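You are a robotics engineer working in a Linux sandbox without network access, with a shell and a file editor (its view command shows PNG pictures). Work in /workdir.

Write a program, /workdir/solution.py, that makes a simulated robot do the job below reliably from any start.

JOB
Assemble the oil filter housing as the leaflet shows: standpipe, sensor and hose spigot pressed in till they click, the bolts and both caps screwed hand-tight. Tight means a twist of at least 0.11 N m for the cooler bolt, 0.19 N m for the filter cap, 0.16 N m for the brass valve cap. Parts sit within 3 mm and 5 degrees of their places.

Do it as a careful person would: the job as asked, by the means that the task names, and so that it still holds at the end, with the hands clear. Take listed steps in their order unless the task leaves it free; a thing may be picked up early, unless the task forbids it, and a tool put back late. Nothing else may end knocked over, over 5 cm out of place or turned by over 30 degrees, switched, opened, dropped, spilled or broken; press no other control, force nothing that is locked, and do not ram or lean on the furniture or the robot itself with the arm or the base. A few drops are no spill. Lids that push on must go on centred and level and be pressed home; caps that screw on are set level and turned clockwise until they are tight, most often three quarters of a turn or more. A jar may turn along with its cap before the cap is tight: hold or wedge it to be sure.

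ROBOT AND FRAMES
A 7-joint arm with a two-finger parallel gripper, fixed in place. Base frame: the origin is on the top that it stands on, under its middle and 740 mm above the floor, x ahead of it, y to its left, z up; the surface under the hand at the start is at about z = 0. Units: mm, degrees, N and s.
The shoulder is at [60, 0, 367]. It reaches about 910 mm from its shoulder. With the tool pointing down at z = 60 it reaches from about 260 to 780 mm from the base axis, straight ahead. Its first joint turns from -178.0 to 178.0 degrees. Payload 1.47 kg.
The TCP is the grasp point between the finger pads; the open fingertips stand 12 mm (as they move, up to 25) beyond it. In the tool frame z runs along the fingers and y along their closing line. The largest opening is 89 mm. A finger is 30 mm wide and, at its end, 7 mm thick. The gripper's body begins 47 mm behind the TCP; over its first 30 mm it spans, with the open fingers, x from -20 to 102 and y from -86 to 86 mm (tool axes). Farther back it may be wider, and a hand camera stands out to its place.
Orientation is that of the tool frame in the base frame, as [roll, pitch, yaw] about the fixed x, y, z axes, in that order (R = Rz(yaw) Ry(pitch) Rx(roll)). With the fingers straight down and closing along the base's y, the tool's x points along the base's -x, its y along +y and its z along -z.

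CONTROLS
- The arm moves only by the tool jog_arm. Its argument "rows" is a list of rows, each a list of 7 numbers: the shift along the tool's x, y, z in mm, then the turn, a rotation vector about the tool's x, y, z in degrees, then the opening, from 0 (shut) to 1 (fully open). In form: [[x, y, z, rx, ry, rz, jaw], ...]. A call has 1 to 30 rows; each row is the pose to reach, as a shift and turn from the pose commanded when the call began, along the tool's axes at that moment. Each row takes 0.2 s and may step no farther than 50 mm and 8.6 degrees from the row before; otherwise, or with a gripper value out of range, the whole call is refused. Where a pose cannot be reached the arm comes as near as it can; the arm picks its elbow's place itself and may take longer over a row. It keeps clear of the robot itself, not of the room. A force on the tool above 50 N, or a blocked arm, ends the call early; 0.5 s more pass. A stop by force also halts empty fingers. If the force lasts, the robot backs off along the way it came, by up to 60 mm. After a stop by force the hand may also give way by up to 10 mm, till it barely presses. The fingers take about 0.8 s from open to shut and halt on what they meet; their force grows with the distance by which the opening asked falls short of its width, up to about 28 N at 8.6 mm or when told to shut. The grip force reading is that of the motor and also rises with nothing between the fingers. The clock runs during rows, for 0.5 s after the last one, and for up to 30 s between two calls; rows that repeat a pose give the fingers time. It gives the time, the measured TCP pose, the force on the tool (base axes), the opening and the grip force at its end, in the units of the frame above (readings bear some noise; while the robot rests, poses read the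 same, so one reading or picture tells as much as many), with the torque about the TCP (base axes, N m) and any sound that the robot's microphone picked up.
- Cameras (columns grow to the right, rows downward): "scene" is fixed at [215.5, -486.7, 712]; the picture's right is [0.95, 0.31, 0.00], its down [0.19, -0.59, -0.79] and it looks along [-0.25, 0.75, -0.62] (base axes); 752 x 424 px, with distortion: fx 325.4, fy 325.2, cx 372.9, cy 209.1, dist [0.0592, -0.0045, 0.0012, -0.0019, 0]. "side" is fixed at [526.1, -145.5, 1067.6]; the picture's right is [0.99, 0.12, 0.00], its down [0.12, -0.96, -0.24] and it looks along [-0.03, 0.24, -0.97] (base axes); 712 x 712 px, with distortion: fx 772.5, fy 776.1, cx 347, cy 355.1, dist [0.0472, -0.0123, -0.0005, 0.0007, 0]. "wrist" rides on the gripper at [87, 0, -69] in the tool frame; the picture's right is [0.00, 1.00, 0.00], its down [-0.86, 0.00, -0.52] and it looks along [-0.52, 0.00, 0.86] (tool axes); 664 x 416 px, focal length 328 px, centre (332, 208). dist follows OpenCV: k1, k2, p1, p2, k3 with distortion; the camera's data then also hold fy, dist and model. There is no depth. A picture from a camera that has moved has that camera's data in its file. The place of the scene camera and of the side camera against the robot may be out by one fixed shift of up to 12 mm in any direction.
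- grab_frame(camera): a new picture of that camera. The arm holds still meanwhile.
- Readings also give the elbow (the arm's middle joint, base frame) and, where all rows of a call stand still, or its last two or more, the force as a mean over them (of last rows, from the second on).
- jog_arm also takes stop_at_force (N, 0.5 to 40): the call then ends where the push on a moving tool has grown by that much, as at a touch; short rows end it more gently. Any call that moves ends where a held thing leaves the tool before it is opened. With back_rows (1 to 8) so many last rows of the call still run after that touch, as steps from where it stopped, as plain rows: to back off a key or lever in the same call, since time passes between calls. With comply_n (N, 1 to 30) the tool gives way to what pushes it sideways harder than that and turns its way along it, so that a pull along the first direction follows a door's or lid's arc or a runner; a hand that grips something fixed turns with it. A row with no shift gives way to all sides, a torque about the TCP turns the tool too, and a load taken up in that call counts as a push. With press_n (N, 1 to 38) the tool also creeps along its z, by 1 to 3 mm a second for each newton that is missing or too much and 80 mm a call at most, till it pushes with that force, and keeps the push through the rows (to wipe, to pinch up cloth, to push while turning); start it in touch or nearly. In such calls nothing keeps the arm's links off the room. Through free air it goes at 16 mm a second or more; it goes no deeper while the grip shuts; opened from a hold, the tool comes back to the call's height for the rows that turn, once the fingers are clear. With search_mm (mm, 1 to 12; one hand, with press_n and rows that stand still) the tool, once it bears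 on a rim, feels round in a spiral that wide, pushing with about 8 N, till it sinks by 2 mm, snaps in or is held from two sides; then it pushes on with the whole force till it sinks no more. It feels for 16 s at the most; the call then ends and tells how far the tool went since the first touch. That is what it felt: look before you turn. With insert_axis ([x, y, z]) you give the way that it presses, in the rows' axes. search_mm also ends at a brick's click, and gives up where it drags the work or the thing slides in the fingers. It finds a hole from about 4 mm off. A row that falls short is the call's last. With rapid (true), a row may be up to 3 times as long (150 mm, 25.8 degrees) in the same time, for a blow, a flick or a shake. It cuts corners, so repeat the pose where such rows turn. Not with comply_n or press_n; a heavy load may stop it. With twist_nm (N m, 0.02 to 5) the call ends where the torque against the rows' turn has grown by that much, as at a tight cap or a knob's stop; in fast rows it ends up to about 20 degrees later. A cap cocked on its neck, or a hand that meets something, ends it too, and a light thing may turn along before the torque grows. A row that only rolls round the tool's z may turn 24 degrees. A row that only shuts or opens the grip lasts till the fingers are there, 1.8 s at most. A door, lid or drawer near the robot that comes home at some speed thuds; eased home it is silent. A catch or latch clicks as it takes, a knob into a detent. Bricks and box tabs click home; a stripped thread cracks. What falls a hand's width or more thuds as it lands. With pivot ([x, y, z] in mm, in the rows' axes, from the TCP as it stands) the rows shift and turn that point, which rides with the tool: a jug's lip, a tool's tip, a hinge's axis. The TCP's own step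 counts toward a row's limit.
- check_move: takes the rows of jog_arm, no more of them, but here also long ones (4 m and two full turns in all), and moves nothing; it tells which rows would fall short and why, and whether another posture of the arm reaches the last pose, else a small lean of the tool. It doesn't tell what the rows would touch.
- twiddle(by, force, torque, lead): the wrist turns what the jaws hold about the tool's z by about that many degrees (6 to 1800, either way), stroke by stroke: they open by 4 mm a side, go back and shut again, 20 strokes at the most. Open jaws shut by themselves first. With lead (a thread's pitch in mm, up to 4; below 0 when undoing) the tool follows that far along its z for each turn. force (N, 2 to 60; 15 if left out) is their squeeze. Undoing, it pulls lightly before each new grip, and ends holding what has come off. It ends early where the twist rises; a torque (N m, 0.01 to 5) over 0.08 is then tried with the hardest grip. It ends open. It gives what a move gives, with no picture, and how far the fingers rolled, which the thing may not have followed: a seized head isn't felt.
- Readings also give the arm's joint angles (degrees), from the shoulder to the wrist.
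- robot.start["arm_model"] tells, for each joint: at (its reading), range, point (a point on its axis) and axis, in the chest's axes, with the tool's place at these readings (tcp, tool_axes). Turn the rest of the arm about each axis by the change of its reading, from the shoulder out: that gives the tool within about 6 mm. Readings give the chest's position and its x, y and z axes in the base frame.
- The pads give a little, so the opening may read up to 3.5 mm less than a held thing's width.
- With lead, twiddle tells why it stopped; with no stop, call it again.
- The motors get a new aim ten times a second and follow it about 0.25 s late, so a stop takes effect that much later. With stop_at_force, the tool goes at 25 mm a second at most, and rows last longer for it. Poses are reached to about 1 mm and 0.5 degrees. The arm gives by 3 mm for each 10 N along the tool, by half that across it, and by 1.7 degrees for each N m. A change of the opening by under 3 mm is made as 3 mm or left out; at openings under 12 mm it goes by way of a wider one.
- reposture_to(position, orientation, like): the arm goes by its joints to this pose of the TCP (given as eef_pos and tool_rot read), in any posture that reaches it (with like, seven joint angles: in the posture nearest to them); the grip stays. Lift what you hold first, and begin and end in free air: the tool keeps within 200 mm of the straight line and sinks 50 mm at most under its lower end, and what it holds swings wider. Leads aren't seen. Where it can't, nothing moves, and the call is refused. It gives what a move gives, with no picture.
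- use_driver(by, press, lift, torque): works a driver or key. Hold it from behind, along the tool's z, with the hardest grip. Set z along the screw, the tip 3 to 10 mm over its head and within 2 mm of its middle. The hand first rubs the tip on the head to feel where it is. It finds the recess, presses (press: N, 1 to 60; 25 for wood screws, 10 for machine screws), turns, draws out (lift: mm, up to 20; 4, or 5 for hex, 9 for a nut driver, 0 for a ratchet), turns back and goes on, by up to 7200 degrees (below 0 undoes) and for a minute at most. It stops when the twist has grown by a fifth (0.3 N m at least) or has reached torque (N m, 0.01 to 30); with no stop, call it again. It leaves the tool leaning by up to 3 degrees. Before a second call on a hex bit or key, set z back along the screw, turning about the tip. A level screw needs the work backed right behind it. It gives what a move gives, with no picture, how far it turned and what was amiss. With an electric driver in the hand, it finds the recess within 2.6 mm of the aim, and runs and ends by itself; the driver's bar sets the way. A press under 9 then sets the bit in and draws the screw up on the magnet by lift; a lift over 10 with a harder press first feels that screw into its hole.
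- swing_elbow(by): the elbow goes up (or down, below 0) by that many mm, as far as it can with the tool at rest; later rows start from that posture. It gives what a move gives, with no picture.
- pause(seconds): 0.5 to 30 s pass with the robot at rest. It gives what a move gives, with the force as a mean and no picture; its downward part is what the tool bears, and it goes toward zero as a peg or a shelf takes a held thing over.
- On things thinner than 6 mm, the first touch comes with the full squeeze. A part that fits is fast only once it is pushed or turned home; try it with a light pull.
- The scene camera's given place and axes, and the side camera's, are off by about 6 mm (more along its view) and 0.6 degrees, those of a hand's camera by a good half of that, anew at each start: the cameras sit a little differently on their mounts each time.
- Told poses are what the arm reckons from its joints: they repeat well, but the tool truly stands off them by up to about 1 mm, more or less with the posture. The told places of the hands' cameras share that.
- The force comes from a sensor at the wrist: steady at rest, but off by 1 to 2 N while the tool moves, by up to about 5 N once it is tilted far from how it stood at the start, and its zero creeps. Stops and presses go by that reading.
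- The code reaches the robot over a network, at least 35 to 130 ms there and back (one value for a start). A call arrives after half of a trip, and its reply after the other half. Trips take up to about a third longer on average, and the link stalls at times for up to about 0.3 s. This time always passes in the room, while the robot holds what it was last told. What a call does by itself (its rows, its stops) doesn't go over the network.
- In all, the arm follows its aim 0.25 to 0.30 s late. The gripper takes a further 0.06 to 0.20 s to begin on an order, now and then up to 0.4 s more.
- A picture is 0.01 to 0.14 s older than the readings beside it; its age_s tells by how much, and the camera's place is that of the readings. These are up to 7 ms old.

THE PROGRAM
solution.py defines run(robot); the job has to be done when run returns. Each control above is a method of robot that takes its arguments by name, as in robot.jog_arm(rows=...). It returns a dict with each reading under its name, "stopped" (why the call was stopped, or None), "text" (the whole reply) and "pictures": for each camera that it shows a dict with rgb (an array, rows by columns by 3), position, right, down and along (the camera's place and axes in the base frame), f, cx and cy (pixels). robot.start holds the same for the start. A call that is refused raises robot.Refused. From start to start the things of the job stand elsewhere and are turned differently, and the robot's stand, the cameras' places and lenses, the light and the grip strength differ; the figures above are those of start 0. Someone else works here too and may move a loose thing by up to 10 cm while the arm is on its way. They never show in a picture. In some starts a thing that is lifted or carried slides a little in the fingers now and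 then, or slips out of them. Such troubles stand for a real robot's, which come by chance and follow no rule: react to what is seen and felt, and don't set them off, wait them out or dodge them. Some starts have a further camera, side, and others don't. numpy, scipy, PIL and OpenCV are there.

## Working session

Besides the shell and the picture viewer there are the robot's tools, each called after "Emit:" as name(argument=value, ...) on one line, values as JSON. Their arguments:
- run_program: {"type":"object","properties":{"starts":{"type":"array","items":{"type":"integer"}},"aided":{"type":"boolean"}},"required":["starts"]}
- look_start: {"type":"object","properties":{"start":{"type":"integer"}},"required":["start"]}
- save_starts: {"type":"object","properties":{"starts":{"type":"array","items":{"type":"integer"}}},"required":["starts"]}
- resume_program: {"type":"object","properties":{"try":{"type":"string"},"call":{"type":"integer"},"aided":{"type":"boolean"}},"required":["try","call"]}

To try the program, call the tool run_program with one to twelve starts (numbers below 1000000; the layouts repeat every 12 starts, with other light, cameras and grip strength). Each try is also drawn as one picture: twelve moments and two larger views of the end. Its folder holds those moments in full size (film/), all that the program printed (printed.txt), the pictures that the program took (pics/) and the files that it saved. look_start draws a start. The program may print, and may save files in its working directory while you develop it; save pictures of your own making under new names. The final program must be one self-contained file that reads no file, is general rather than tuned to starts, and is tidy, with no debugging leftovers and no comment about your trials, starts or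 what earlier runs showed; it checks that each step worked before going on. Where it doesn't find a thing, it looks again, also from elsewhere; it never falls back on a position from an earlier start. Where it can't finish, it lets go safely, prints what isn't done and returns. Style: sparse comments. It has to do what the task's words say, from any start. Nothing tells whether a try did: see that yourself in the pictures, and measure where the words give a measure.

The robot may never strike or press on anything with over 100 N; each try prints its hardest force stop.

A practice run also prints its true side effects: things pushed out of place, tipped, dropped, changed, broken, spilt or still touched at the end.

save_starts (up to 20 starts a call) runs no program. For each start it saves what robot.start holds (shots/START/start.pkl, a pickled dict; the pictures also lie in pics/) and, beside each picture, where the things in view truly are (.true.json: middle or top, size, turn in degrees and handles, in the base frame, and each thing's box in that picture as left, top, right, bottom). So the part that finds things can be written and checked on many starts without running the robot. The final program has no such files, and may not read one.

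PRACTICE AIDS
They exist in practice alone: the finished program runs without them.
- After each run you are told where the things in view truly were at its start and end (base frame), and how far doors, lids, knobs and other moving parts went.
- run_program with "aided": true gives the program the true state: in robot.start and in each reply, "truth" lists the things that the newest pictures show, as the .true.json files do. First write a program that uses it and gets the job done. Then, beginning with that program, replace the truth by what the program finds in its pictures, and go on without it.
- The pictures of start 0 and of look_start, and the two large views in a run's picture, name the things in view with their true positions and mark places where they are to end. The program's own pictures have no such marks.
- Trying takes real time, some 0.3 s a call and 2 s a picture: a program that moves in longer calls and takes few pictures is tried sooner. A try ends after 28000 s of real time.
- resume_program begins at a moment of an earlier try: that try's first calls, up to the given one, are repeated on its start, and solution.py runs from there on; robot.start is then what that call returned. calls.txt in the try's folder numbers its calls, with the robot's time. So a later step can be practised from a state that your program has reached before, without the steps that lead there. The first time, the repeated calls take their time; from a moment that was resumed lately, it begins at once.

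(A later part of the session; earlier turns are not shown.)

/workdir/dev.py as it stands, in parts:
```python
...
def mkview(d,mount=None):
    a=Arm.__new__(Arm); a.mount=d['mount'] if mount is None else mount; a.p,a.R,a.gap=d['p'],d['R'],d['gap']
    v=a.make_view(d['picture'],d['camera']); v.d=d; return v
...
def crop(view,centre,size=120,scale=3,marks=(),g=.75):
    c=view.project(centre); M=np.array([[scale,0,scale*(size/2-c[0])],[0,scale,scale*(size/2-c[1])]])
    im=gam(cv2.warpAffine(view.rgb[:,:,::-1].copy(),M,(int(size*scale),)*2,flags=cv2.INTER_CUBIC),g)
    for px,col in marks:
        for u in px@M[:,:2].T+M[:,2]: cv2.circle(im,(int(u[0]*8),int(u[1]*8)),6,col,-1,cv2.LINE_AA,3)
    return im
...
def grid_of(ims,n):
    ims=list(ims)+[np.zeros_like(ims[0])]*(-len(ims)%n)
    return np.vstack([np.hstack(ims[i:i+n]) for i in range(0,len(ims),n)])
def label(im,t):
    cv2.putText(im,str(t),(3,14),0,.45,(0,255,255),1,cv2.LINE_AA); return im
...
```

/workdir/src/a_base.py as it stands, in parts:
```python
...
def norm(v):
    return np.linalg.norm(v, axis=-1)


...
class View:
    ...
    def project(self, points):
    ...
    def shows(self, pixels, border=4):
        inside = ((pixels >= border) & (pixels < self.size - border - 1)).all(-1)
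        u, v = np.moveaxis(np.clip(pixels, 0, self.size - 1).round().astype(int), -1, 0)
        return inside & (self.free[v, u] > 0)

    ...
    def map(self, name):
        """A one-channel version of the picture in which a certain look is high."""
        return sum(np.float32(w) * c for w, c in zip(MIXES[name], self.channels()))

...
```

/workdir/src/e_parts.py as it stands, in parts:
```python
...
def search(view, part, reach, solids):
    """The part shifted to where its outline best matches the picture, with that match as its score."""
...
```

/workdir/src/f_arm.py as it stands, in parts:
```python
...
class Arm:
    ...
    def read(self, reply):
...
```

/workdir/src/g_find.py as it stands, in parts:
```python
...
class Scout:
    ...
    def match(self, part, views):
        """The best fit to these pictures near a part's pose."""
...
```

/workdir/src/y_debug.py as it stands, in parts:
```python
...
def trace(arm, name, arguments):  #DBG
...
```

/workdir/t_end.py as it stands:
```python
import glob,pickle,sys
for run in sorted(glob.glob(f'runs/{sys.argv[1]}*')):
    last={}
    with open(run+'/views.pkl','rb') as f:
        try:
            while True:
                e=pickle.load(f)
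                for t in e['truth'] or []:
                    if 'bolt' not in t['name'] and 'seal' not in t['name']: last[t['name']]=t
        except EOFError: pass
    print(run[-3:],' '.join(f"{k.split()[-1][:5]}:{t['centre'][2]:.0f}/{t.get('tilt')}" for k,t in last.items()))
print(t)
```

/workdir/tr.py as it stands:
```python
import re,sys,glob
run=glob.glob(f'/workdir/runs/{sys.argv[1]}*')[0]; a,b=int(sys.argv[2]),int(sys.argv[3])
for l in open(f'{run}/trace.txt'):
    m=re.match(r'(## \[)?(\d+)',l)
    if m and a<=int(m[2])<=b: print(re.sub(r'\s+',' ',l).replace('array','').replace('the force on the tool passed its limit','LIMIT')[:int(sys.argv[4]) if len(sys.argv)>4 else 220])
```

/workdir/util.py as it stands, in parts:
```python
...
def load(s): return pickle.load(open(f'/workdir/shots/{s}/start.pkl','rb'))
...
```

```bash
cd /workdir && sed -n '203,210p' runs/029_start64/calls.txt | cut -c1-400; python3 tr.py 029_start64 176 203 200; cat > t_short.py <<'EOF'
import re,glob,sys,numpy as np
# jog calls without options whose measured shift differs much from the asked one
for f in sorted(glob.glob('runs/02[89]_*/trace.txt')+glob.glob('runs/03*_*/trace.txt')):
    prev=None
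    for l in open(f):
        m=re.match(r'(\d+) ([\d.]+) w\d+ (\w+) (.*?) p \[(.*?)\] F \[(.*?)\]',l)
        if not m: continue
        p=np.array(m[5].split(),float); F=np.array(m[6].split(),float)
        if m[3]=='jog_arm' and prev is not None and 'stopped' not in l:
            row=np.array(re.search(r'array\(\[(.*?)\]',m[4])[1].split(','),float)
            d=abs(np.linalg.norm(p-prev)-np.linalg.norm(row[:3]))
            if d>5 and np.linalg.norm(F)<6 and np.linalg.norm(prevF)<6 and 'press_n' not in l: print(f[5:16],m[1],row[:6],m[4].split(')')[1],'moved',(p-prev).round(1))
        prev,prevF=p,F
EOF
python3 t_short.py | wc -l; python3 t_short.py | head -40
```

```text
203 339.9 s jog_arm
204 340.9 s jog_arm
205 343.1 s jog_arm
206 344.6 s jog_arm
207 346.3 s jog_arm
208 347.7 s jog_arm
209 348.6 s jog_arm
210 349.6 s jog_arm
176 301.3 w347 jog_arm (([ 0. , -0. , 10.7 , 0. , 0. , 0. , 0.14]), 9) {'stop_at_force': 3.0} p [487.8 214.8 72. ] F [ 0.2 -0.6 0.1] M [0.05, 0.02, 0.0] gap 15.2 8.3 stopped in row 9: the force on the
## [176] inserted green seal short 1.9 foot [ 32.45 -20.32 42.9 ] [ 0.2 -0.6 0.1] 
177 302.8 w348 jog_arm (([0. , 0. , 0. , 0. , 0. , 0. , 0.29]), 3) {} p [487.9 215. 72.1] F [ 0. -0.2 0.2] M [0.03, 0.0, 0.0] gap 25.6 0.0 mean force: [0.0, -0.28, 0.1] 
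178 303.9 w348 jog_arm (([-0.02, 0.02, -8.8 , 0. , 0. , 0. , 0.29]), 2) {} p [488. 215.1 80.9] F [ 0.1 -0.3 0. ] M [0.05, 0.03, -0.01] gap 26.0 0.0 
179 305.0 w348 jog_arm (([ -0.03, 0.03, -18.15, 0. , 0. , 0. , 0.29]), 2) {} p [487.9 215.2 99.2] F [ 0.3 -0.5 0.1] M [0.07, 0.05, 0.0] gap 26.0 0.0 
180 305.9 w349 jog_arm (([ -0.03, 0.03, -18.15, 0. , 0. , 0. , 0.29]), 1) {} p [487.3 214.9 117.4] F [-0.2 -0.2 0. ] M [0.03, -0.02, 0.0] gap 26.0 0.0 
181 307.6 w350 jog_arm (([0. , 0. , 0. , 0. , 0. , 0. , 0.28]), 3) {} p [488.4 214.9 117.5] F [-0.3 -0.4 0.1] M [0.06, -0.05, 0.0] gap 26.0 0.1 mean force: [-0.13, -0.3, 0.01] 
182 308.6 w350 repostu dev 2 {} p [487.5 214.8 129.4] F [ 0.1 -0.2 0. ] M [0.02, 0.01, 0.0] gap 26.0 0.1 
183 309.5 w351 jog_arm (([ 0. , -0. , -0. , 0. , 0. , 0. , 0.28]), 1) {} p [487.6 214.9 129.2] F [-0.2 -0.2 0. ] M [0.02, -0.02, 0.0] gap 26.0 0.1 mean force: [0.04, -0.13, -0.02] 
184 311.2 w351 jog_arm (([0., 0., 0., 0., 0., 0., 0.]), 3) {} p [487.6 214.8 129.2] F [-0.1 -0.3 -0.1] M [0.05, -0.01, 0.0] gap 0.0 23.2 mean force: [0.03, -0.15, 0.02] 
185 314.7 w353 jog_arm (([ 0. , -0. , 43.81, 0. , 0. , 0. , 0. ]), 10) {'stop_at_force': 5.0} p [487. 215.2 86.1] F [-0.1 -0.4 0.4] M [0.06, -0.01, 0.0] gap 0.0 22.8 
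186 316.8 w354 jog_arm (([ 0. , -0. , 13.5, 0. , 0. , 0. , 0. ]), 15) {'stop_at_force': 3.0} p [487.3 215.2 81.1] F [-0.4 -0.4 0.5] M [0.08, -0.06, 0.0] gap 0.0 22.9 stopped in row 7: the force on the
## [186] top 4.8 
187 317.7 w354 jog_arm (([-0.01, 0.01, -5. , 0. , 0. , 0. , 0. ]), 1) {} p [487. 214.9 86.3] F [ 0.1 -0.3 -0.3] M [0.04, 0.04, 0.0] gap 0.0 23.0 
188 319.4 w355 jog_arm (([0. , 0. , 0. , 0. , 0. , 0. , 0.28]), 3) {} p [487. 214.9 86.3] F [ 0.1 -0.4 -0.2] M [0.06, 0.02, 0.0] gap 24.8 0.0 mean force: [0.15, -0.32, -0.07] 
189 321.3 w355 jog_arm (([0.07, 0.06, 9.78, 0. , 0. , 0. , 0.28]), 6) {'stop_at_force': 5.0} p [487.4 215. 76.3] F [-0.1 -0.3 0.3] M [0.04, -0.01, 0.01] gap 24.8 0.1 
190 323.0 w357 jog_arm (([0., 0., 0., 0., 0., 0., 0.]), 3) {} p [487.6 215.1 76.8] F [0.5 0.1 1.3] M [0.08, 0.02, 0.0] gap 12.8 28.1 mean force: [0.2, -0.15, 0.89] 
## [190] pinch 12.8 
191 324.3 w357 jog_arm (([ 0., -0., 2., 0., 0., 0., 0.]), 3) {} p [487.6 215.2 76.8] F [-1. -0.7 5.1] M [0.01, 0.07, -0.01] gap 12.8 28.3 mean force: [-1.09, -0.67, 5.14] 
192 325.6 w358 jog_arm (([-0.11, 0.28, 2. , 0. , 0. , 0. , 0. ]), 3) {} p [487.7 215.3 76.7] F [-1.4 -1.2 8.8] M [-0.06, 0.06, -0.01] gap 12.8 27.7 mean force: [-1.55, -1.46, 8.77] 
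193 326.9 w359 jog_arm (([-0.11, 0.4 , 2. , 0. , 0. , 0. , 0. ]), 3) {} p [487.9 215.3 76.7] F [-3. -0.9 12.6] M [-0.05, 0.1, -0.01] gap 12.8 27.6 mean force: [-3.03, -0.93, 12.65] 
194 328.2 w361 jog_arm (([-0.37, 0.54, 1.3 , 0. , 0. , 0. , 0. ]), 3) {} p [487.9 215.9 76.4] F [-4. -1. 16.9] M [-0.02, 0.14, 0.0] gap 12.8 27.3 mean force: [-3.68, -1.29, 15.67] 
195 329.5 w362 jog_arm (([-0.49, 0.67, 1.3 , 0. , 0. , 0. , 0. ]), 3) {} p [487.8 215.9 76.4] F [-3.3 -0.9 17.4] M [0.01, 0.1, 0.01] gap 12.4 27.7 mean force: [-3.38, -0.96, 17.51] 
196 330.8 w363 jog_arm (([-0.41, 0.57, 1.3 , 0. , 0. , 0. , 0. ]), 3) {} p [487.8 215.9 76.3] F [-4.3 -1.3 19.6] M [-0.03, 0.08, 0.0] gap 12.4 27.8 mean force: [-4.21, -1.35, 19.71] 
197 332.1 w364 jog_arm (([-0.5 , 0.75, 1.3 , 0. , 0. , 0. , 0. ]), 3) {} p [487.7 215.8 76.3] F [-3.4 -1.5 20.8] M [-0.03, 0.08, -0.01] gap 12.4 27.7 mean force: [-3.49, -1.57, 20.97] 
198 333.4 w365 jog_arm (([-0.35, 0.67, 1.3 , 0. , 0. , 0. , 0. ]), 3) {} p [487.6 215.7 76.1] F [-2.2 -1.7 21.8] M [-0.01, 0.06, -0.02] gap 12.4 28.0 mean force: [-2.44, -1.66, 21.95] 
199 334.7 w367 jog_arm (([-0.16, 0.56, 1.3 , 0. , 0. , 0. , 0. ]), 3) {} p [487.6 215.7 75.9] F [-3.2 -2.1 24.2] M [-0.05, 0.05, -0.01] gap 12.4 27.8 mean force: [-3.21, -2.08, 24.07] 
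200 336.0 w368 jog_arm (([-0.26, 0.74, 1.29, 0. , 0. , 0. , 0. ]), 3) {} p [487.2 215.3 72.2] F [-0.1 -0.3 19.3] M [0.05, -0.06, 0.05] gap 12.4 27.8 mean force: [-1.46, -0.8, 22.64] 
201 337.3 w369 jog_arm (([-0.05, 0.14, 1.3 , 0. , 0. , 0. , 0. ]), 3) {} p [487.2 215.3 71.8] F [-0.6 -1.1 20.9] M [0.02, -0.07, 0.01] gap 12.4 27.9 mean force: [-0.51, -1.21, 20.8] 
202 338.6 w370 jog_arm (([-0.02, 0.3 , 1.3 , 0. , 0. , 0. , 0. ]), 3) {} p [487.3 215.3 70.6] F [-0.9 -0.2 20.6] M [0.08, -0.07, 0.02] gap 12.4 27.7 mean force: [-0.71, -0.13, 20.6] 
203 339.9 w371 jog_arm (([-0.17, 0.21, 1.3 , 0. , 0. , 0. , 0. ]), 3) {} p [487.3 215.4 69.5] F [-0.7 -0.1 20.6] M [0.05, -0.02, 0.01] gap 12.4 27.8 mean force: [-0.59, -0.13, 20.61] 
## [203] bear 51.9:5/1 51.8:9/2 51.8:13/3 51.5:17/4 51.5:17/3 51.4:20/4 51.4:21/4 51.2:22/3 51.0:24/4 47.3:19/0 46.9:21/1 45.7:21/1 44.6:21/1 
61
028_start48 79 [  1.68   1.   -17.47   0.     0.     0.  ] , 3 moved [-4.3 -4.3  7.8]
028_start48 129 [ -1.4   -0.13 -16.77   0.     0.     0.  ] , 3 moved [-4.4 -2.6  6.8]
028_start48 179 [ -0.36  -0.43 -16.7    0.     0.     0.  ] , 3 moved [-3.9 -1.3  7.1]
028_start48 229 [  0.15   0.12 -16.6    0.     0.     0.  ] , 3 moved [-3.  -2.   7.2]
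028_start49 79 [ -0.84  -1.55 -17.58   0.     0.     0.  ] , 3 moved [-3.1  4.5  8.6]
028_start49 129 [ -0.07  -1.11 -17.27   0.     0.     0.  ] , 3 moved [-2.4  5.   7.2]
028_start49 179 [ -0.37  -1.52 -17.     0.     0.     0.  ] , 3 moved [-2.8  5.4  6.9]
028_start49 229 [  0.13   1.12 -17.2    0.     0.     0.  ] , 3 moved [-2.7  3.9  7.3]
028_start50 118 [ -0.82  -0.85 -17.07   0.     0.     0.  ] , 3 moved [-5.6 -2.5  4.8]
028_start50 167 [  0.67  -1.75 -17.77   0.     0.     0.  ] , 3 moved [-6.5 -1.7  7.8]
028_start50 215 [ -0.96   0.56 -17.4    0.     0.     0.  ] , 3 moved [-4.8 -1.9  6.5]
028_start50 267 [ -0.62   1.18 -17.8    0.     0.     0.  ] , 3 moved [-6.9 -1.   4.9]
028_start50 285 [  0.26   0.8  -16.81   0.     0.     0.  ] , 3 moved [-5.4 -2.2  4.1]
028_start50 298 [  0.2    1.   -16.71   0.     0.     0.  ] , 3 moved [-3.2 -2.8  8.8]
028_start51 146 [ -0.46  -0.62 -16.98   0.     0.     0.  ] , 3 moved [-4.4  0.9  8.4]
028_start51 196 [  0.02   1.42 -17.48   0.     0.     0.  ] , 3 moved [-5.4  2.   7.1]
028_start51 213 [ -0.31  -0.38 -16.88   0.     0.     0.  ] , 3 moved [-3.4  1.6  5.7]
028_start51 230 [ -0.22  -0.5  -16.57   0.     0.     0.  ] , 3 moved [-3.4  1.3  5.5]
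028_start51 278 [  0.1   -0.64 -17.4    0.     0.     0.  ] , 3 moved [-3.3  1.5  8. ]
028_start51 332 [  0.22  -1.33 -16.9    0.     0.     0.  ] , 3 moved [-6.  2.  7.]
028_start51 348 [ -0.34   0.22 -17.     0.     0.     0.  ] , 3 moved [-4.3  0.5  7.6]
028_start52 177 [ -0.05  -0.98 -17.08   0.     0.     0.  ] , 3 moved [-4.4 -2.4  7.7]
028_start52 227 [  0.02   2.1  -16.68   0.     0.     0.  ] , 3 moved [-5.6 -3.1  4.6]
028_start52 279 [ -0.51  -0.97 -17.     0.     0.     0.  ] , 3 moved [-5.1 -2.1  5.8]
028_start52 329 [  0.08   1.57 -16.6    0.     0.     0.  ] , 3 moved [-4.2 -3.1  5.8]
028_start53 77 [  0.94  -0.86 -16.77   0.     0.     0.  ] , 3 moved [-3.6 -3.4  8.8]
028_start53 126 [  0.14  -0.48 -16.68   0.     0.     0.  ] , 3 moved [-3.4 -2.4  6.5]
028_start53 177 [ -0.26  -0.69 -17.5    0.     0.     0.  ] , 3 moved [-3.8 -3.3  7.7]
028_start53 225 [  0.04   0.47 -16.7    0.     0.     0.  ] , 3 moved [-1.7 -2.6  7.4]
028_start54 85 [  1.49  -0.18 -16.57   0.     0.     0.  ] , 3 moved [-2.2  1.7  9. ]
028_start54 132 [  0.22   0.42 -16.88   0.     0.     0.  ] , 3 moved [-4.   0.1  7.1]
028_start54 182 [ -2.07   0.35 -17.29   0.     0.     0.  ] , 3 moved [-3.8  3.6  8.3]
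028_start54 230 [ -0.02   0.84 -17.1    0.     0.     0.  ] , 3 moved [-3.9  1.1  8.5]
028_start55 85 [  0.76  -0.93 -16.98   0.     0.     0.  ] , 3 moved [-4.1 -1.6  8.2]
028_start55 135 [  0.08   1.57 -16.68   0.     0.     0.  ] , 3 moved [-5.3 -3.   6.9]
028_start55 185 [  0.09   0.97 -17.1    0.     0.     0.  ] , 3 moved [-4.4 -2.2  7.6]
028_start55 234 [ -0.7    1.2  -17.39   0.     0.     0.  ] , 3 moved [-4.3 -2.6  9. ]
028_start55 254 [ -0.07   0.   -38.03   0.     0.     0.  ] , 2 moved [ 0.   0.  17.3]
028_start56 94 [  0.26  -0.34 -17.58   0.     0.     0.  ] , 3 moved [-0.2 -2.7  9.1]
028_start56 143 [  0.21   0.64 -16.88   0.     0.     0.  ] , 3 moved [ 0.3 -4.7  6.5]
```

```bash
cd /workdir && export OMP_NUM_THREADS=1 && grep '^##' runs/029_start68/trace.txt | cut -c1-190 | awk -F'[][]' '$2>=148 && $2<=205' | grep -v 'bear\|shut'; cat > t_tmp.py <<'EOF'
exec(open('/workdir/dev.py').read())
ims=[]
import pickle
def some_views(r,lo,hi):
    out=[]
    with open(r+'/views.pkl','rb') as f:
        while True:
            try: d=pickle.load(f)
            except EOFError: break
            if d['call']>hi: break
            if d['call']>=lo: d['picture']['rgb']=cv2.imdecode(d['picture']['rgb'],1); out.append(d)
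    return out
V=some_views('runs/029_start68',141,260)
for d in V:
    v=mkview(d); T=[t for t in d['truth'] or [] if t['name']=='large orange seal']
    for t in T:
        if v.shows(v.project(np.array(t['centre'],float)),-5): ims.append(label(crop(v,np.array(t['centre'],float),70,3),f"{d['call']} tilt {t.get('tilt')}"))
cv2.imwrite('/tmp/s.png',grid_of(ims,6))
EOF
python3 t_tmp.py
```

```text
## [148] lifted 16.4 [0.  0.3 0. ]
## [149] TROUBLE orange seal the orange seal slipped out of the fingers
## [152] seat orange seal 0.14 [ 0.63  0.97 -0.  ]
## [152] seat orange seal 0.03 [-0.2  -0.59 -0.  ]
## [152] found orange seal 0.88 1 [ 86.54 391.48  50.7 ] <truth [-0.5, 0.5, 0.3] tilt 57>
## [152] PLAN orange seal -1.1 lean 0 to [-32. -20.  41.] 
## [157] confirm orange seal 0.84 [-0.91 -0.93  0.  ] 0.0
## [164] lifted 17.1 [0.3 0.3 0.1]
## [168] in hand [-0.6  0.   0.6  1.4] [0.83 0.25] [0.83 0.25] <truth [0.2, -1.3, -0.3] tilt 0>
## [170] inserted orange seal short 1.1 foot [-32.07 -19.7   42.11] [-0.2  0.3  0.4]
## [180] top 4.8
## [184] pinch 13.9
## [198] top 0.6
## [201] FITTED orange seal <truth [-0.0, -0.8, 0.0] tilt 0> t 384.8
## [201] PLAN orange seal -1.1 lean 0 to [32. 20. 41.] 
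## [205] confirm orange seal 0.62 [ 0.6   0.88 -0.  ] 0.0
```

View /tmp/s.png

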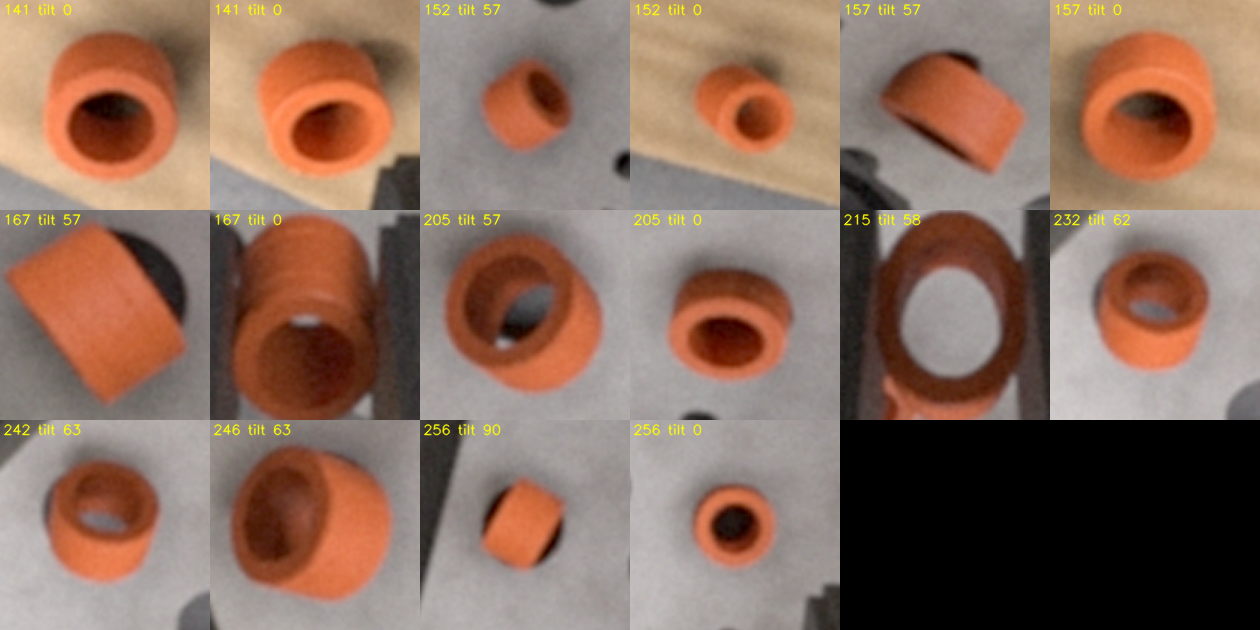

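```bash
cd /workdir && for s in 62 70; do echo == $s; grep '^##' runs/029_start$s/trace.txt | grep -A7 'PLAN cooler' | grep 'in hand\|inserted\|searched\|TROUBLE\|FITTED' | cut -c1-150;  grep '^##' runs/029_start$s/trace.txt | grep 'FITTED .* seal' | cut -c1-100; done; echo; grep -h 'inserted cooler' runs/02[89]_*/trace.txt | cut -c1-120; echo == 69; grep '^##' runs/029_start69/trace.txt | awk '/PLAN piston/{f=1} f' | grep -v examined | cut -c1-200
```

```text
== 62
## [256] in hand [-0.1 -0.3  0.5  0. ] [0.93 0.4 ] [0.94 0.4 ] <truth [0.1, -0.3, -0.1] tilt 0>
## [258] inserted cooler short 7.0 foot [-0.11  0.44 50.69] [-1.6  0.4 -2.9]
## [292] searched 9.7 [-3.77  2.11 53.4 ] [-1.7  0.3 -3.2] stopped in row 3: the force on the tool changed by as much as was asked; the commanded pose
## [295] TROUBLE cooler the part did not go into its seat
## [323] in hand [-0.1 -0.1 -1.9 -2.5] [0.64 0.67] [0.63 0.67] <truth [0.3, 0.1, 0.6] tilt 0>
## [325] inserted cooler short 6.7 foot [-1.07  0.26 50.4 ] [-0.5 -0.4 -2.3]
## [359] searched 8.5 [ 1.4  -1.32 52.21] [-0.5  0.1 -3.1] stopped in row 4: the force on the tool changed by as much as was asked; the commanded pose
## [362] TROUBLE cooler the part did not go into its seat
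## [388] in hand [-0.4  0.  -0.9  0.3] [0.6  0.67] [0.59 0.67] <truth [-0.4, -0.1, -0.3] tilt 0>
## [390] inserted cooler short 0.6 foot [-0.62 -0.21 44.31] [-0.2  0.4 -3.9]
## [84] FITTED orange seal <truth [0.6, -0.1, 1.0] tilt 6> t 134.3
## [134] FITTED orange seal <truth [1.3, 0.4, 0.0] tilt 0> t 203.1
## [184] FITTED green seal <truth [0.6, 0.4, 0.0] tilt 0> t 271.6
## [237] FITTED green seal <truth [0.3, -0.1, 1.0] tilt 6> t 344.9
== 70
## [262] in hand [ 0.   0.2  0.7 -0.7] [0.58 0.68] [0.75 0.68] <truth [-0.4, 0.7, -4.2] tilt 3>
## [264] inserted cooler short 7.7 foot [-0.89  0.36 51.41] [ 0.5  0.2 -4.1]
## [298] searched 11.3 [ 0.45 -0.92 55.01] [-0.3  1.4 -3.3] stopped in row 3: the force on the tool changed by as much as was asked; the commanded pos
## [301] TROUBLE cooler the part did not go into its seat
## [330] in hand [ 0.1  0.1 -2.  -2.7] [0.77 0.68] [0.8  0.69] <truth [0.2, -0.3, -0.4] tilt 0>
## [332] inserted cooler short 0.6 foot [ 0.39 -0.38 44.31] [ 1.   0.2 -3.7]
## [94] FITTED orange seal <truth [-0.1, 0.9, 0.0] tilt 0> t 176.1
## [143] FITTED orange seal <truth [0.9, 0.9, 0.0] tilt 0> t 248.4
## [193] FITTED green seal <truth [-0.1, 0.9, 0.0] tilt 0> t 323.6
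## [242] FITTED green seal <truth [-0.1, 0.9, 0.0] tilt 0> t 398.4

## [253] inserted cooler short 0.3 foot [-0.01  0.25 44.  ] [ 0.3  0.1 -3.5]
## [255] inserted cooler short 0.7 foot [ 0.02  0.12 44.41] [-0.8  1.2 -1.3]
## [326] inserted cooler short 5.8 foot [ 0.14  0.06 49.51] [-0.6 -0.7 -4.4]
## [378] inserted cooler short 7.3 foot [-0.22  0.03 51.  ] [-0.4  0.2 -3.8]
## [408] inserted cooler short 7.1 foot [-0.05 -0.08 50.8 ] [-1.   0.4 -2.5]
## [440] inserted cooler short 0.6 foot [ 0.47 -0.03 44.3 ] [-0.2  0.3 -3.2]
## [354] inserted cooler short 0.7 foot [-0.25 -0.08 44.41] [ 1.3  0.4 -4. ]
## [251] inserted cooler short 0.4 foot [ 0.13 -0.02 44.11] [ 0.1 -0.2 -4. ]
## [256] inserted cooler short 0.3 foot [-0.28  0.16 44.01] [ 0.3  0.  -4.2]
## [264] inserted cooler short 4.8 foot [ 0.43 -0.42 48.5 ] [ 0.8  0.2 -3.9]
## [298] inserted cooler short 23.0 foot [ 0.34 -0.17 66.71] [-0.1  0.4 -4.6]
## [328] inserted cooler short 0.4 foot [ 0.77  0.05 44.11] [-0.2  0.6 -4. ]
## [296] inserted cooler short 0.1 foot [ 0.4  -0.35 43.81] [-0.4  0.2 -4.4]
## [245] inserted cooler short 0.6 foot [ 0.19  0.02 44.31] [-0.3 -0.6 -2.8]
## [271] inserted cooler short 0.5 foot [ 0.01  0.07 44.21] [-0.5 -1.2 -1.7]
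## [263] inserted cooler short 4.5 foot [-0.18 -0.08 48.2 ] [ 0.7 -0.7 -2.7]
## [258] inserted cooler short 7.0 foot [-0.11  0.44 50.69] [-1.6  0.4 -2.9]
## [325] inserted cooler short 6.7 foot [-1.07  0.26 50.4 ] [-0.5 -0.4 -2.3]
## [390] inserted cooler short 0.6 foot [-0.62 -0.21 44.31] [-0.2  0.4 -3.9]
## [304] inserted cooler short 5.8 foot [-0.22  0.29 49.51] [ 0.2 -0.2 -2.7]
## [282] inserted cooler short 7.2 foot [ 0.02 -0.19 50.9 ] [-0.4 -0.7 -4.2]
## [348] inserted cooler short 0.5 foot [ 0.1   0.09 44.2 ] [ 0.3 -0.5 -3.6]
## [263] inserted cooler short 0.3 foot [ 0.17 -0.14 44.  ] [ 0.1  0.2 -3.5]
## [254] inserted cooler short 6.3 foot [ 0.57 -0.02 50.  ] [ 0.   0.2 -3.9]
## [272] inserted cooler short 0.3 foot [ 0.14 -0.09 44.  ] [ 0.5 -0.1 -2.7]
## [275] inserted cooler short 5.2 foot [ 0.03  0.03 48.91] [-0.2 -0.1 -3.4]
## [264] inserted cooler short 7.7 foot [-0.89  0.36 51.41] [ 0.5  0.2 -4.1]
## [332] inserted cooler short 0.6 foot [ 0.39 -0.38 44.31] [ 1.   0.2 -3.7]
## [327] inserted cooler short 7.6 foot [ 0.07  0.25 51.3 ] [-0.2 -0.2 -4.5]
== 69
## [828] PLAN piston -1.8 lean 0 to [-89. -68.  44.] 
## [833] confirm piston 0.95 [ 0.75 -0.55 -0.  ] 0.0
## [837] shut 13.9 of 14 27.4 [-0.8  1.4  1. ] at [ 0.18 -0.3   0.13]
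## [840] lifted 13.9 [-0.3  1.   0.2]
## [845] in hand [-0.5  0.  -0.7  0.7] [0.79 0.3 ] [0.64 0.28] <truth [0.0, 0.3, -0.1] tilt 0>
## [847] inserted piston short 2.2 foot [-89.05 -67.86  46.2 ] [-0.5  1.6  0.1]
## [851] bear 57.8:6/2 56.0:7/2 55.9:11/2 55.8:17/4 
## [868] straightened [8.2, 8.2]
## [871] FITTED piston <truth [-0.1, 0.1, 0.0] tilt 1> t 1959.8
## [871] PLAN spring -2.1 lean 12 to [-89. -68.  64.] 
## [877] confirm spring 0.83 [-1.36  0.61 -0.  ] 0.0
## [881] shut 12.9 of 13 15.9 [-0.8  1.5  0.6] at [0.09 0.02 0.1 ]
## [884] lifted 12.9 [-0.6  1.1  0.4]
## [889] in hand [-1.9  0.1  1.1 -7.3] [0.53 0.46] [0.77 0.39] <truth [-1.6, -1.2, -0.3] tilt 0>
## [891] inserted spring short 7.7 foot [-89.17 -67.67  71.68] [-0.3  1.3  0.4]
## [892] searched -3.4 [-89.78 -68.2   60.64] [-1.9  4.   7.9] None
## [907] straightened [12.9, 12.2]
## [912] inspected spring 0.85 [-1.34 -0.23  0.  ] rise 90 <truth [0.3, 0.4, 0.5] tilt 3>
## [912] seated spring [-1.34 -0.23  0.  ] 0
## [912] FITTED spring <truth [0.3, 0.4, 0.5] tilt 3> t 2036.8
## [912] PLAN brass cap -4.5 lean 0 to [-89. -68.  50.] 
## [918] confirm brass cap 0.68 [-0.65 -0.11 -0.  ] 0.0
## [922] shut 25.2 of 26 27.8 [-0.3  1.2  0.4] at [ 0.04 -0.23  0.05]
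## [924] TROUBLE brass cap the brass cap slipped out of the fingers
## [932] found brass cap 0.77 2 [676.63 349.56  48.  ] <truth [0.4, 0.4, 0.0] tilt 0>
## [932] PLAN brass cap -4.5 lean 0 to [-89. -68.  50.] 
## [936] confirm brass cap 0.69 [-0.76 -0.31 -0.  ] 0.0
## [940] shut 25.5 of 26 27.9 [-1.   0.7  0.2] at [ 0.13 -0.04  0.25]
## [943] lifted 25.5 [-0.5  1.1 -1.1]
## [950] in hand [ 0.3  0.1 -0.   1.6] [0.46 0.23] [0.54 0.24] <truth [1.2, -0.3, -0.2] tilt 0>
## [952] inserted brass cap short 4.3 foot [-88.91 -67.4   54.3 ] [-0.6  1.3  0.3]
## [962] screw grip 25.5 [-0.3  1.2  0.4] arc 360 [ 42.7   6.8  -2.3 156.6   1.4  16.5 -21.1]
## [963] twiddle 360.0 None [-0.05 -0.08 -1.56] [-0.7  1.3  0.2] [-0.16, -0.09, 0.03] 38.8 149.4
## [965] twiddle 360.0 None [-0.05 -0.18 -2.96] [-0.9  1.7  0.2] [-0.22, -0.11, 0.04] 38.8 149.5
## [967] twiddle 360.0 None [-0.25 -0.18 -4.46] [-0.6  1.5  0.4] [-0.2, -0.07, 0.04] 38.8 148.9
## [969] twiddle 313.0 the twist at the wrist rose to the torque asked for [-0.15 -0.08 -6.76] [-0.8  0.8  0.3] [-0.09, -0.11, 0.04] 38.8 88.1
## [973] top 0.2
## [975] FITTED brass cap <truth [-0.1, 0.1, 0.0] tilt 0> t 2234.9
## [975] PLAN filter -4.4 lean 0 to [-145.    0.   48.] 
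## [980] confirm filter 0.97 [ 0.12  0.31 -0.  ] 0.0
## [984] shut 47.3 of 47 27.8 [-0.7  1.1  0.2] at [0.11 0.07 0.28]
## [987] lifted 47.3 [-0.5  1.1 -1. ]
## [992] in hand [-0.1 -0.1 -0.  -0.7] [0.62 0.67] [0.63 0.68] <truth [-0.1, 0.3, -0.1] tilt 0>
## [995] inserted filter short 0.2 foot [-144.82    0.1    48.19] [-0.4  0.9 -0.5]
## [1005] top 0.0
## [1007] bear 120.0:5/2 119.9:10/4 
## [1011] FITTED filter <truth [0.0, 0.2, 0.0] tilt 0> t 2295.7
## [1016] inspected filter cap 0.78 [0.97 0.01 0.15] rise -5 <truth [0.0, -0.2, 0.5] tilt 94>
## [1016] SNATCH filter cap 1.7 width 58.0 74.0 [6.91 0.17 4.38]
## [1021] confirm filter cap 0.84 [-0.07 -1.9  -0.  ] 0.4
## [1025] shut 58.5 of 58.0 27.1 [-0.3  0.8  0. ] at [-0.03 -0.13 -0.25]
## [1027] TROUBLE filter cap the filter cap slipped out of the fingers
## [1031] seat filter cap 0.53 [ 1.19 -0.83  0.  ]
## [1033] seat filter cap 0.54 [ 0.49 -0.88 -0.  ]
## [1035] seat filter cap 0.56 [ 0.22 -0.69 -0.  ]
## [1035] found filter cap 0.84 3 [248.96 383.93  30.66] <truth [0.0, 0.1, 0.3] tilt 95>
## [1040] inspected filter cap 0.81 [-0.09 -0.1  -0.  ] rise -4 <truth [0.1, 0.2, 0.3] tilt 95>
## [1040] SNATCH filter cap 1.7 width 58.0 74.0 [4.82 0.75 7.85]
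## [1044] confirm filter cap 0.89 [ 1.04 -0.81 -0.  ] 1.2
## [1048] shut 58.8 of 58.0 27.9 [-0.3  0.7  3.4] at [0.28 0.18 0.39]
## [1051] lifted 58.5 [-0.5  0.9 -0.6]
## [1062] put down -0.2 [458.96  50.33  31.21] 0.9526069013632315
## [1068] inspected filter cap 0.88 [-1.45  2.94  0.  ] rise -4 <truth [-0.5, -0.3, 0.3] tilt 95>
## [1068] PLAN filter cap 1.0 lean 55 to [-145.    0.   73.] 
## [1073] confirm filter cap 0.92 [ 0.13  0.54 -0.01] 0.2
## [1077] shut 58.5 of 58.5 27.4 [-1.2  1.3 -0.2] at [-0.46 -0.13  0.  ]
## [1080] lifted 58.5 [-0.9  1.3 -1.2]
## [1086] in hand [-1.6  0.5  0.9  0.2] [0.76 0.47] [0.97 0.45] <truth [0.2, -0.0, -0.6] tilt 1>
## [1089] inserted filter cap short 0.6 foot [-144.65    0.19   73.55] [-0.7  2.4 -2.7]
## [1101] screw grip 34.3 [-0.6  0.8 -0.1] arc 360 [ 40.1  -5.5  15.2 153.3   3.   32.1 -27.4]
## [1102] twiddle 210.0 the arm has no room for the strokes [-0.27 -0.31 -1.92] [-0.6  0.6  0.1] [-0.09, -0.09, 0.04] 36.0 175.7
## [1106] TROUBLE filter cap the part did not screw down
## [1108] inspected filter cap 0.93 [ 0.01 -0.94 -0.  ] rise 90 <truth [0.0, 1.1, -2.0] tilt 0>
## [1115] screw grip 36.7 [-0.3  0.5  0.2] arc 360 [ 32.9  -5.8  22.5 153.3   4.3  32.3 -18.4]
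## [1116] twiddle 360.0 None [ 0.23 -0.21 -2.82] [-0.4  0.6  0. ] [-0.06, -0.06, 0.04] 54.7 156.7
## [1118] twiddle 360.0 None [ 0.33  0.39 -5.52] [-0.6  0.3 -0.1] [-0.02, -0.09, 0.03] 54.7 157.1
## [1120] twiddle 132.0 the twist at the wrist rose to the torque asked for [-0.27  0.09 -7.82] [-0.3  0.5  0. ] [-0.04, -0.04, 0.03] 54.7 74.9
## [1124] top 0.0
## [1127] FITTED filter cap <truth [0.0, 0.2, 0.0] tilt 0> t 2576.8
## [1129] END cpu 80 t 2580.4 pictures 98
```

```bash
cd /workdir && cat > t_tmp.py <<'EOF'
import re,glob,numpy as np,collections
R=collections.defaultdict(list); T=collections.defaultdict(list)
for f in sorted(glob.glob('runs/02[89]_*/trace.txt')):
    L=[l for l in open(f) if l.startswith('##')]
    for i,l in enumerate(L):
        m=re.search(r'in hand \[(.*?)\] \[(.*?)\] \[(.*?)\] ?(<truth \[(.*?)\] tilt (\S+)>)?',l)
        if m and 'inserted' in L[i+1]:
            kind=re.search(r'inserted (.*?) short',L[i+1])[1]
            R[kind].append((*map(float,m[2].split()),float(m[3].split()[0]),f[5:16],l[:110]))
for k,v in R.items():
    a=np.array([x[:3] for x in v]); print(k,len(v),'score',np.percentile(a[:,0],(0,5,25,50)).round(2),'refit',np.percentile(a[:,2],(0,5,25,50)).round(2),'share',np.percentile(a[:,1],(0,25,50,100)).round(2))
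EOF
python3 t_tmp.py; grep '^##' runs/029_start61/trace.txt | grep -B9 -A6 'TROUBLE bolt' | cut -c1-170
```

```text
orange seal 47 score [0.23 0.61 0.76 0.82] refit [0.29 0.75 0.82 0.87] share [0.2  0.23 0.23 0.25]
green seal 44 score [0.18 0.46 0.75 0.84] refit [0.31 0.72 0.85 0.9 ] share [0.2  0.22 0.22 0.28]
cooler 29 score [0.14 0.17 0.48 0.6 ] refit [0.34 0.48 0.63 0.7 ] share [0.37 0.67 0.67 0.95]
bolt 108 score [0.49 0.53 0.64 0.72] refit [0.51 0.69 0.82 0.91] share [0.31 0.38 0.39 0.45]
sensor 20 score [0.09 0.1  0.26 0.38] refit [0.33 0.42 0.58 0.68] share [0.28 0.3  0.3  0.32]
spigot 20 score [0.63 0.66 0.77 0.89] refit [0.78 0.83 0.92 0.94] share [0.19 0.26 0.27 0.29]
standpipe 20 score [0.35 0.37 0.56 0.72] refit [0.   0.47 0.82 0.88] share [0.1  0.18 0.19 0.39]
piston 20 score [0.56 0.65 0.68 0.76] refit [0.53 0.63 0.7  0.8 ] share [0.26 0.3  0.3  0.61]
spring 20 score [0.01 0.19 0.36 0.45] refit [0.12 0.3  0.38 0.58] share [0.15 0.19 0.21 0.49]
brass cap 20 score [0.12 0.18 0.28 0.38] refit [0.44 0.46 0.51 0.55] share [0.23 0.25 0.32 0.43]
filter 20 score [0.57 0.58 0.7  0.76] refit [0.63 0.63 0.7  0.79] share [0.6  0.66 0.67 0.73]
filter cap 20 score [0.41 0.55 0.64 0.7 ] refit [0.5  0.77 0.83 0.87] share [0.17 0.31 0.4  0.6 ]
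## [487] twiddle 360.0 None [-1.46 -0.84 -5.45] [ 0.2 -0.1  0.1] [0.03, 0.04, 0.03] 22.0 139.0
## [489] twiddle 360.0 None [-0.66 -0.84 -5.85] [0.1 0.1 0.1] [0.02, 0.03, 0.03] 20.0 137.7
## [491] twiddle 311.0 the twist at the wrist rose to the torque asked for [-0.26 -1.14 -6.75] [0.1 0.  0.1] [0.02, 0.02, 0.04] 20.0 77.0
## [495] top 0.0
## [498] FITTED bolt <truth [-0.1, -0.6, 0.0] tilt 0> t 1211.4
## [498] PLAN bolt 6.2 lean 90 to [66. 28. 44.] 
## [503] confirm bolt 0.9 [-0.28  0.1  -0.  ] 0.2
## [507] shut 14.8 of 14 27.7 [0.  0.  0.1] at [ 0.03 -0.11  0.53]
## [510] lifted 14.8 [ 0.2  0.2 -0.3]
## [510] TROUBLE bolt there is no way to the seat with this grip
## [519] put down 0.1 [  48.86 -479.31    9.44] 4.708563838571984
## [524] inspected bolt 0.91 [ 3.39  1.36 -1.2 ] rise 14 <truth [0.8, -1.0, -0.0] tilt 75>
## [524] PLAN bolt 2.4 lean 83 to [66. 28. 44.] 
## [528] confirm bolt 0.92 [ 0.39  0.5  -0.  ] 0.2
## [532] shut 13.2 of 14 27.5 [0.2 0.1 0.2] at [-0.18 -0.29  0.23]
## [535] lifted 13.2 [0.4 0.1 0.1]
```

```bash
cd /workdir && for f in runs/02[89]_*/trace.txt; do grep '^##' $f | grep -A4 'inserted cooler short [3-9]' | grep -v 'FITTED\|inspected\|put down\|PLAN\|^--' | cut -c1-100 | sed "s/^/${f:5:11} /"; done; python3 t_end.py 029 2>&1 | cut -c1-220
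```

```text
028_start50 ## [326] inserted cooler short 5.8 foot [ 0.14  0.06 49.51] [-0.6 -0.7 -4.4]
028_start50 ## [333] seated cooler [0.17 0.26 0.  ] 0.16
028_start51 ## [378] inserted cooler short 7.3 foot [-0.22  0.03 51.  ] [-0.4  0.2 -3.8]
028_start51 ## [381] TROUBLE cooler the part did not go into its seat
028_start51 ## [408] inserted cooler short 7.1 foot [-0.05 -0.08 50.8 ] [-1.   0.4 -2.5]
028_start51 ## [411] TROUBLE cooler the part did not go into its seat
028_start55 ## [264] inserted cooler short 4.8 foot [ 0.43 -0.42 48.5 ] [ 0.8  0.2 -3.9]
028_start55 ## [270] seated cooler [-0.72  1.01  0.  ] 0.57
029_start61 ## [263] inserted cooler short 4.5 foot [-0.18 -0.08 48.2 ] [ 0.7 -0.7 -2.7]
029_start61 ## [273] top 0.4
029_start61 ## [275] bear 91.1:6/2 91.1:10/3 
029_start61 ## [281] seated cooler [0.2 0.7 0. ] 0.07
029_start62 ## [258] inserted cooler short 7.0 foot [-0.11  0.44 50.69] [-1.6  0.4 -2.9]
029_start62 ## [292] searched 9.7 [-3.77  2.11 53.4 ] [-1.7  0.3 -3.2] stopped in row 3: the force on the tool c
029_start62 ## [295] TROUBLE cooler the part did not go into its seat
029_start62 ## [325] inserted cooler short 6.7 foot [-1.07  0.26 50.4 ] [-0.5 -0.4 -2.3]
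029_start62 ## [359] searched 8.5 [ 1.4  -1.32 52.21] [-0.5  0.1 -3.1] stopped in row 4: the force on the tool c
029_start62 ## [362] TROUBLE cooler the part did not go into its seat
029_start63 ## [304] inserted cooler short 5.8 foot [-0.22  0.29 49.51] [ 0.2 -0.2 -2.7]
029_start63 ## [314] top 0.8
029_start63 ## [317] bear 91.5:4/0 91.4:9/2 91.4:14/4 
029_start63 ## [323] seated cooler [0.45 1.   0.  ] 0.03
029_start64 ## [282] inserted cooler short 7.2 foot [ 0.02 -0.19 50.9 ] [-0.4 -0.7 -4.2]
029_start64 ## [316] searched 8.3 [-2.26  0.91 52.  ] [-0.4 -0.9 -2.4] stopped in row 5: the force on the tool c
029_start64 ## [319] TROUBLE cooler the part did not go into its seat
029_start66 ## [254] inserted cooler short 6.3 foot [ 0.57 -0.02 50.  ] [ 0.   0.2 -3.9]
029_start66 ## [268] searched 5.6 [ 0.07 -0.72 49.3 ] [ 1.3  1.  -4.6] stopped in row 6: the force on the tool c
029_start66 ## [278] top 0.6
029_start66 ## [280] bear 91.2:5/2 91.2:10/5 
029_start69 ## [275] inserted cooler short 5.2 foot [ 0.03  0.03 48.91] [-0.2 -0.1 -3.4]
029_start69 ## [285] top 0.5
029_start69 ## [287] bear 91.2:5/2 91.2:9/3 
029_start69 ## [293] seated cooler [0.7  0.83 0.  ] 0.09
029_start70 ## [264] inserted cooler short 7.7 foot [-0.89  0.36 51.41] [ 0.5  0.2 -4.1]
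029_start70 ## [298] searched 11.3 [ 0.45 -0.92 55.01] [-0.3  1.4 -3.3] stopped in row 3: the force on the tool 
029_start70 ## [301] TROUBLE cooler the part did not go into its seat
029_start71 ## [327] inserted cooler short 7.6 foot [ 0.07  0.25 51.3 ] [-0.2 -0.2 -4.5]
029_start71 ## [333] searched 5.4 [-0.04 -0.49 49.1 ] [ 1.3  1.5 -7.3] stopped in row 7: the force on the tool c
029_start71 ## [343] top 0.9
029_start71 ## [346] bear 91.5:4/3 91.5:7/2 91.4:11/4 
t60 coole:68/0 filte:84/0 pisto:58/1 sprin:74/1 stand:76/0 cap:171/0 cap:66/0 senso:51/0
t61 coole:68/0 filte:84/0 pisto:58/1 sprin:74/1 stand:76/0 cap:172/0 cap:66/0 senso:51/0
t62 coole:68/0 filte:84/0 pisto:58/3 sprin:74/3 stand:76/0 cap:172/0 cap:66/0 senso:51/0
t63 coole:68/0 filte:84/0 pisto:58/1 sprin:74/1 stand:76/0 cap:171/2 cap:66/0 senso:51/0
t64 coole:68/0 filte:84/0 pisto:58/0 sprin:74/0 stand:76/0 cap:172/1 cap:66/0 senso:51/0
t65 coole:68/0 filte:84/0 pisto:58/1 sprin:74/1 stand:76/0 cap:172/0 cap:66/0 senso:51/0
t66 coole:68/0 filte:84/0 pisto:58/1 sprin:74/1 stand:76/0 cap:172/0 cap:66/0 senso:51/0
t67 coole:68/0 filte:84/0 pisto:58/2 sprin:74/2 stand:76/0 cap:172/3 cap:66/0 senso:51/0
t68 coole:24/0 filte:36/0 pisto:35/0 sprin:31/0 stand:13/95 cap:31/94 cap:48/0 senso:11/96
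t69 coole:68/0 filte:84/0 pisto:58/4 sprin:74/4 stand:76/0 cap:111/0 cap:66/0 senso:51/0
t70 coole:68/0 filte:84/0 pisto:58/0 sprin:74/0 stand:76/0 cap:171/0 cap:66/0 senso:51/0
t71 coole:68/0 filte:84/0 pisto:58/3 sprin:74/3 stand:76/0 cap:172/0 cap:66/0 senso:51/0
{'name': 'oil pressure sensor', 'centre': [486.0, 167.0, 51.0], 'size': [22.0, 22.0, 42.0], 'yaw': -71.0, 'tilt': 0, 'foot_top_z': [30.0, 72.0]}
```

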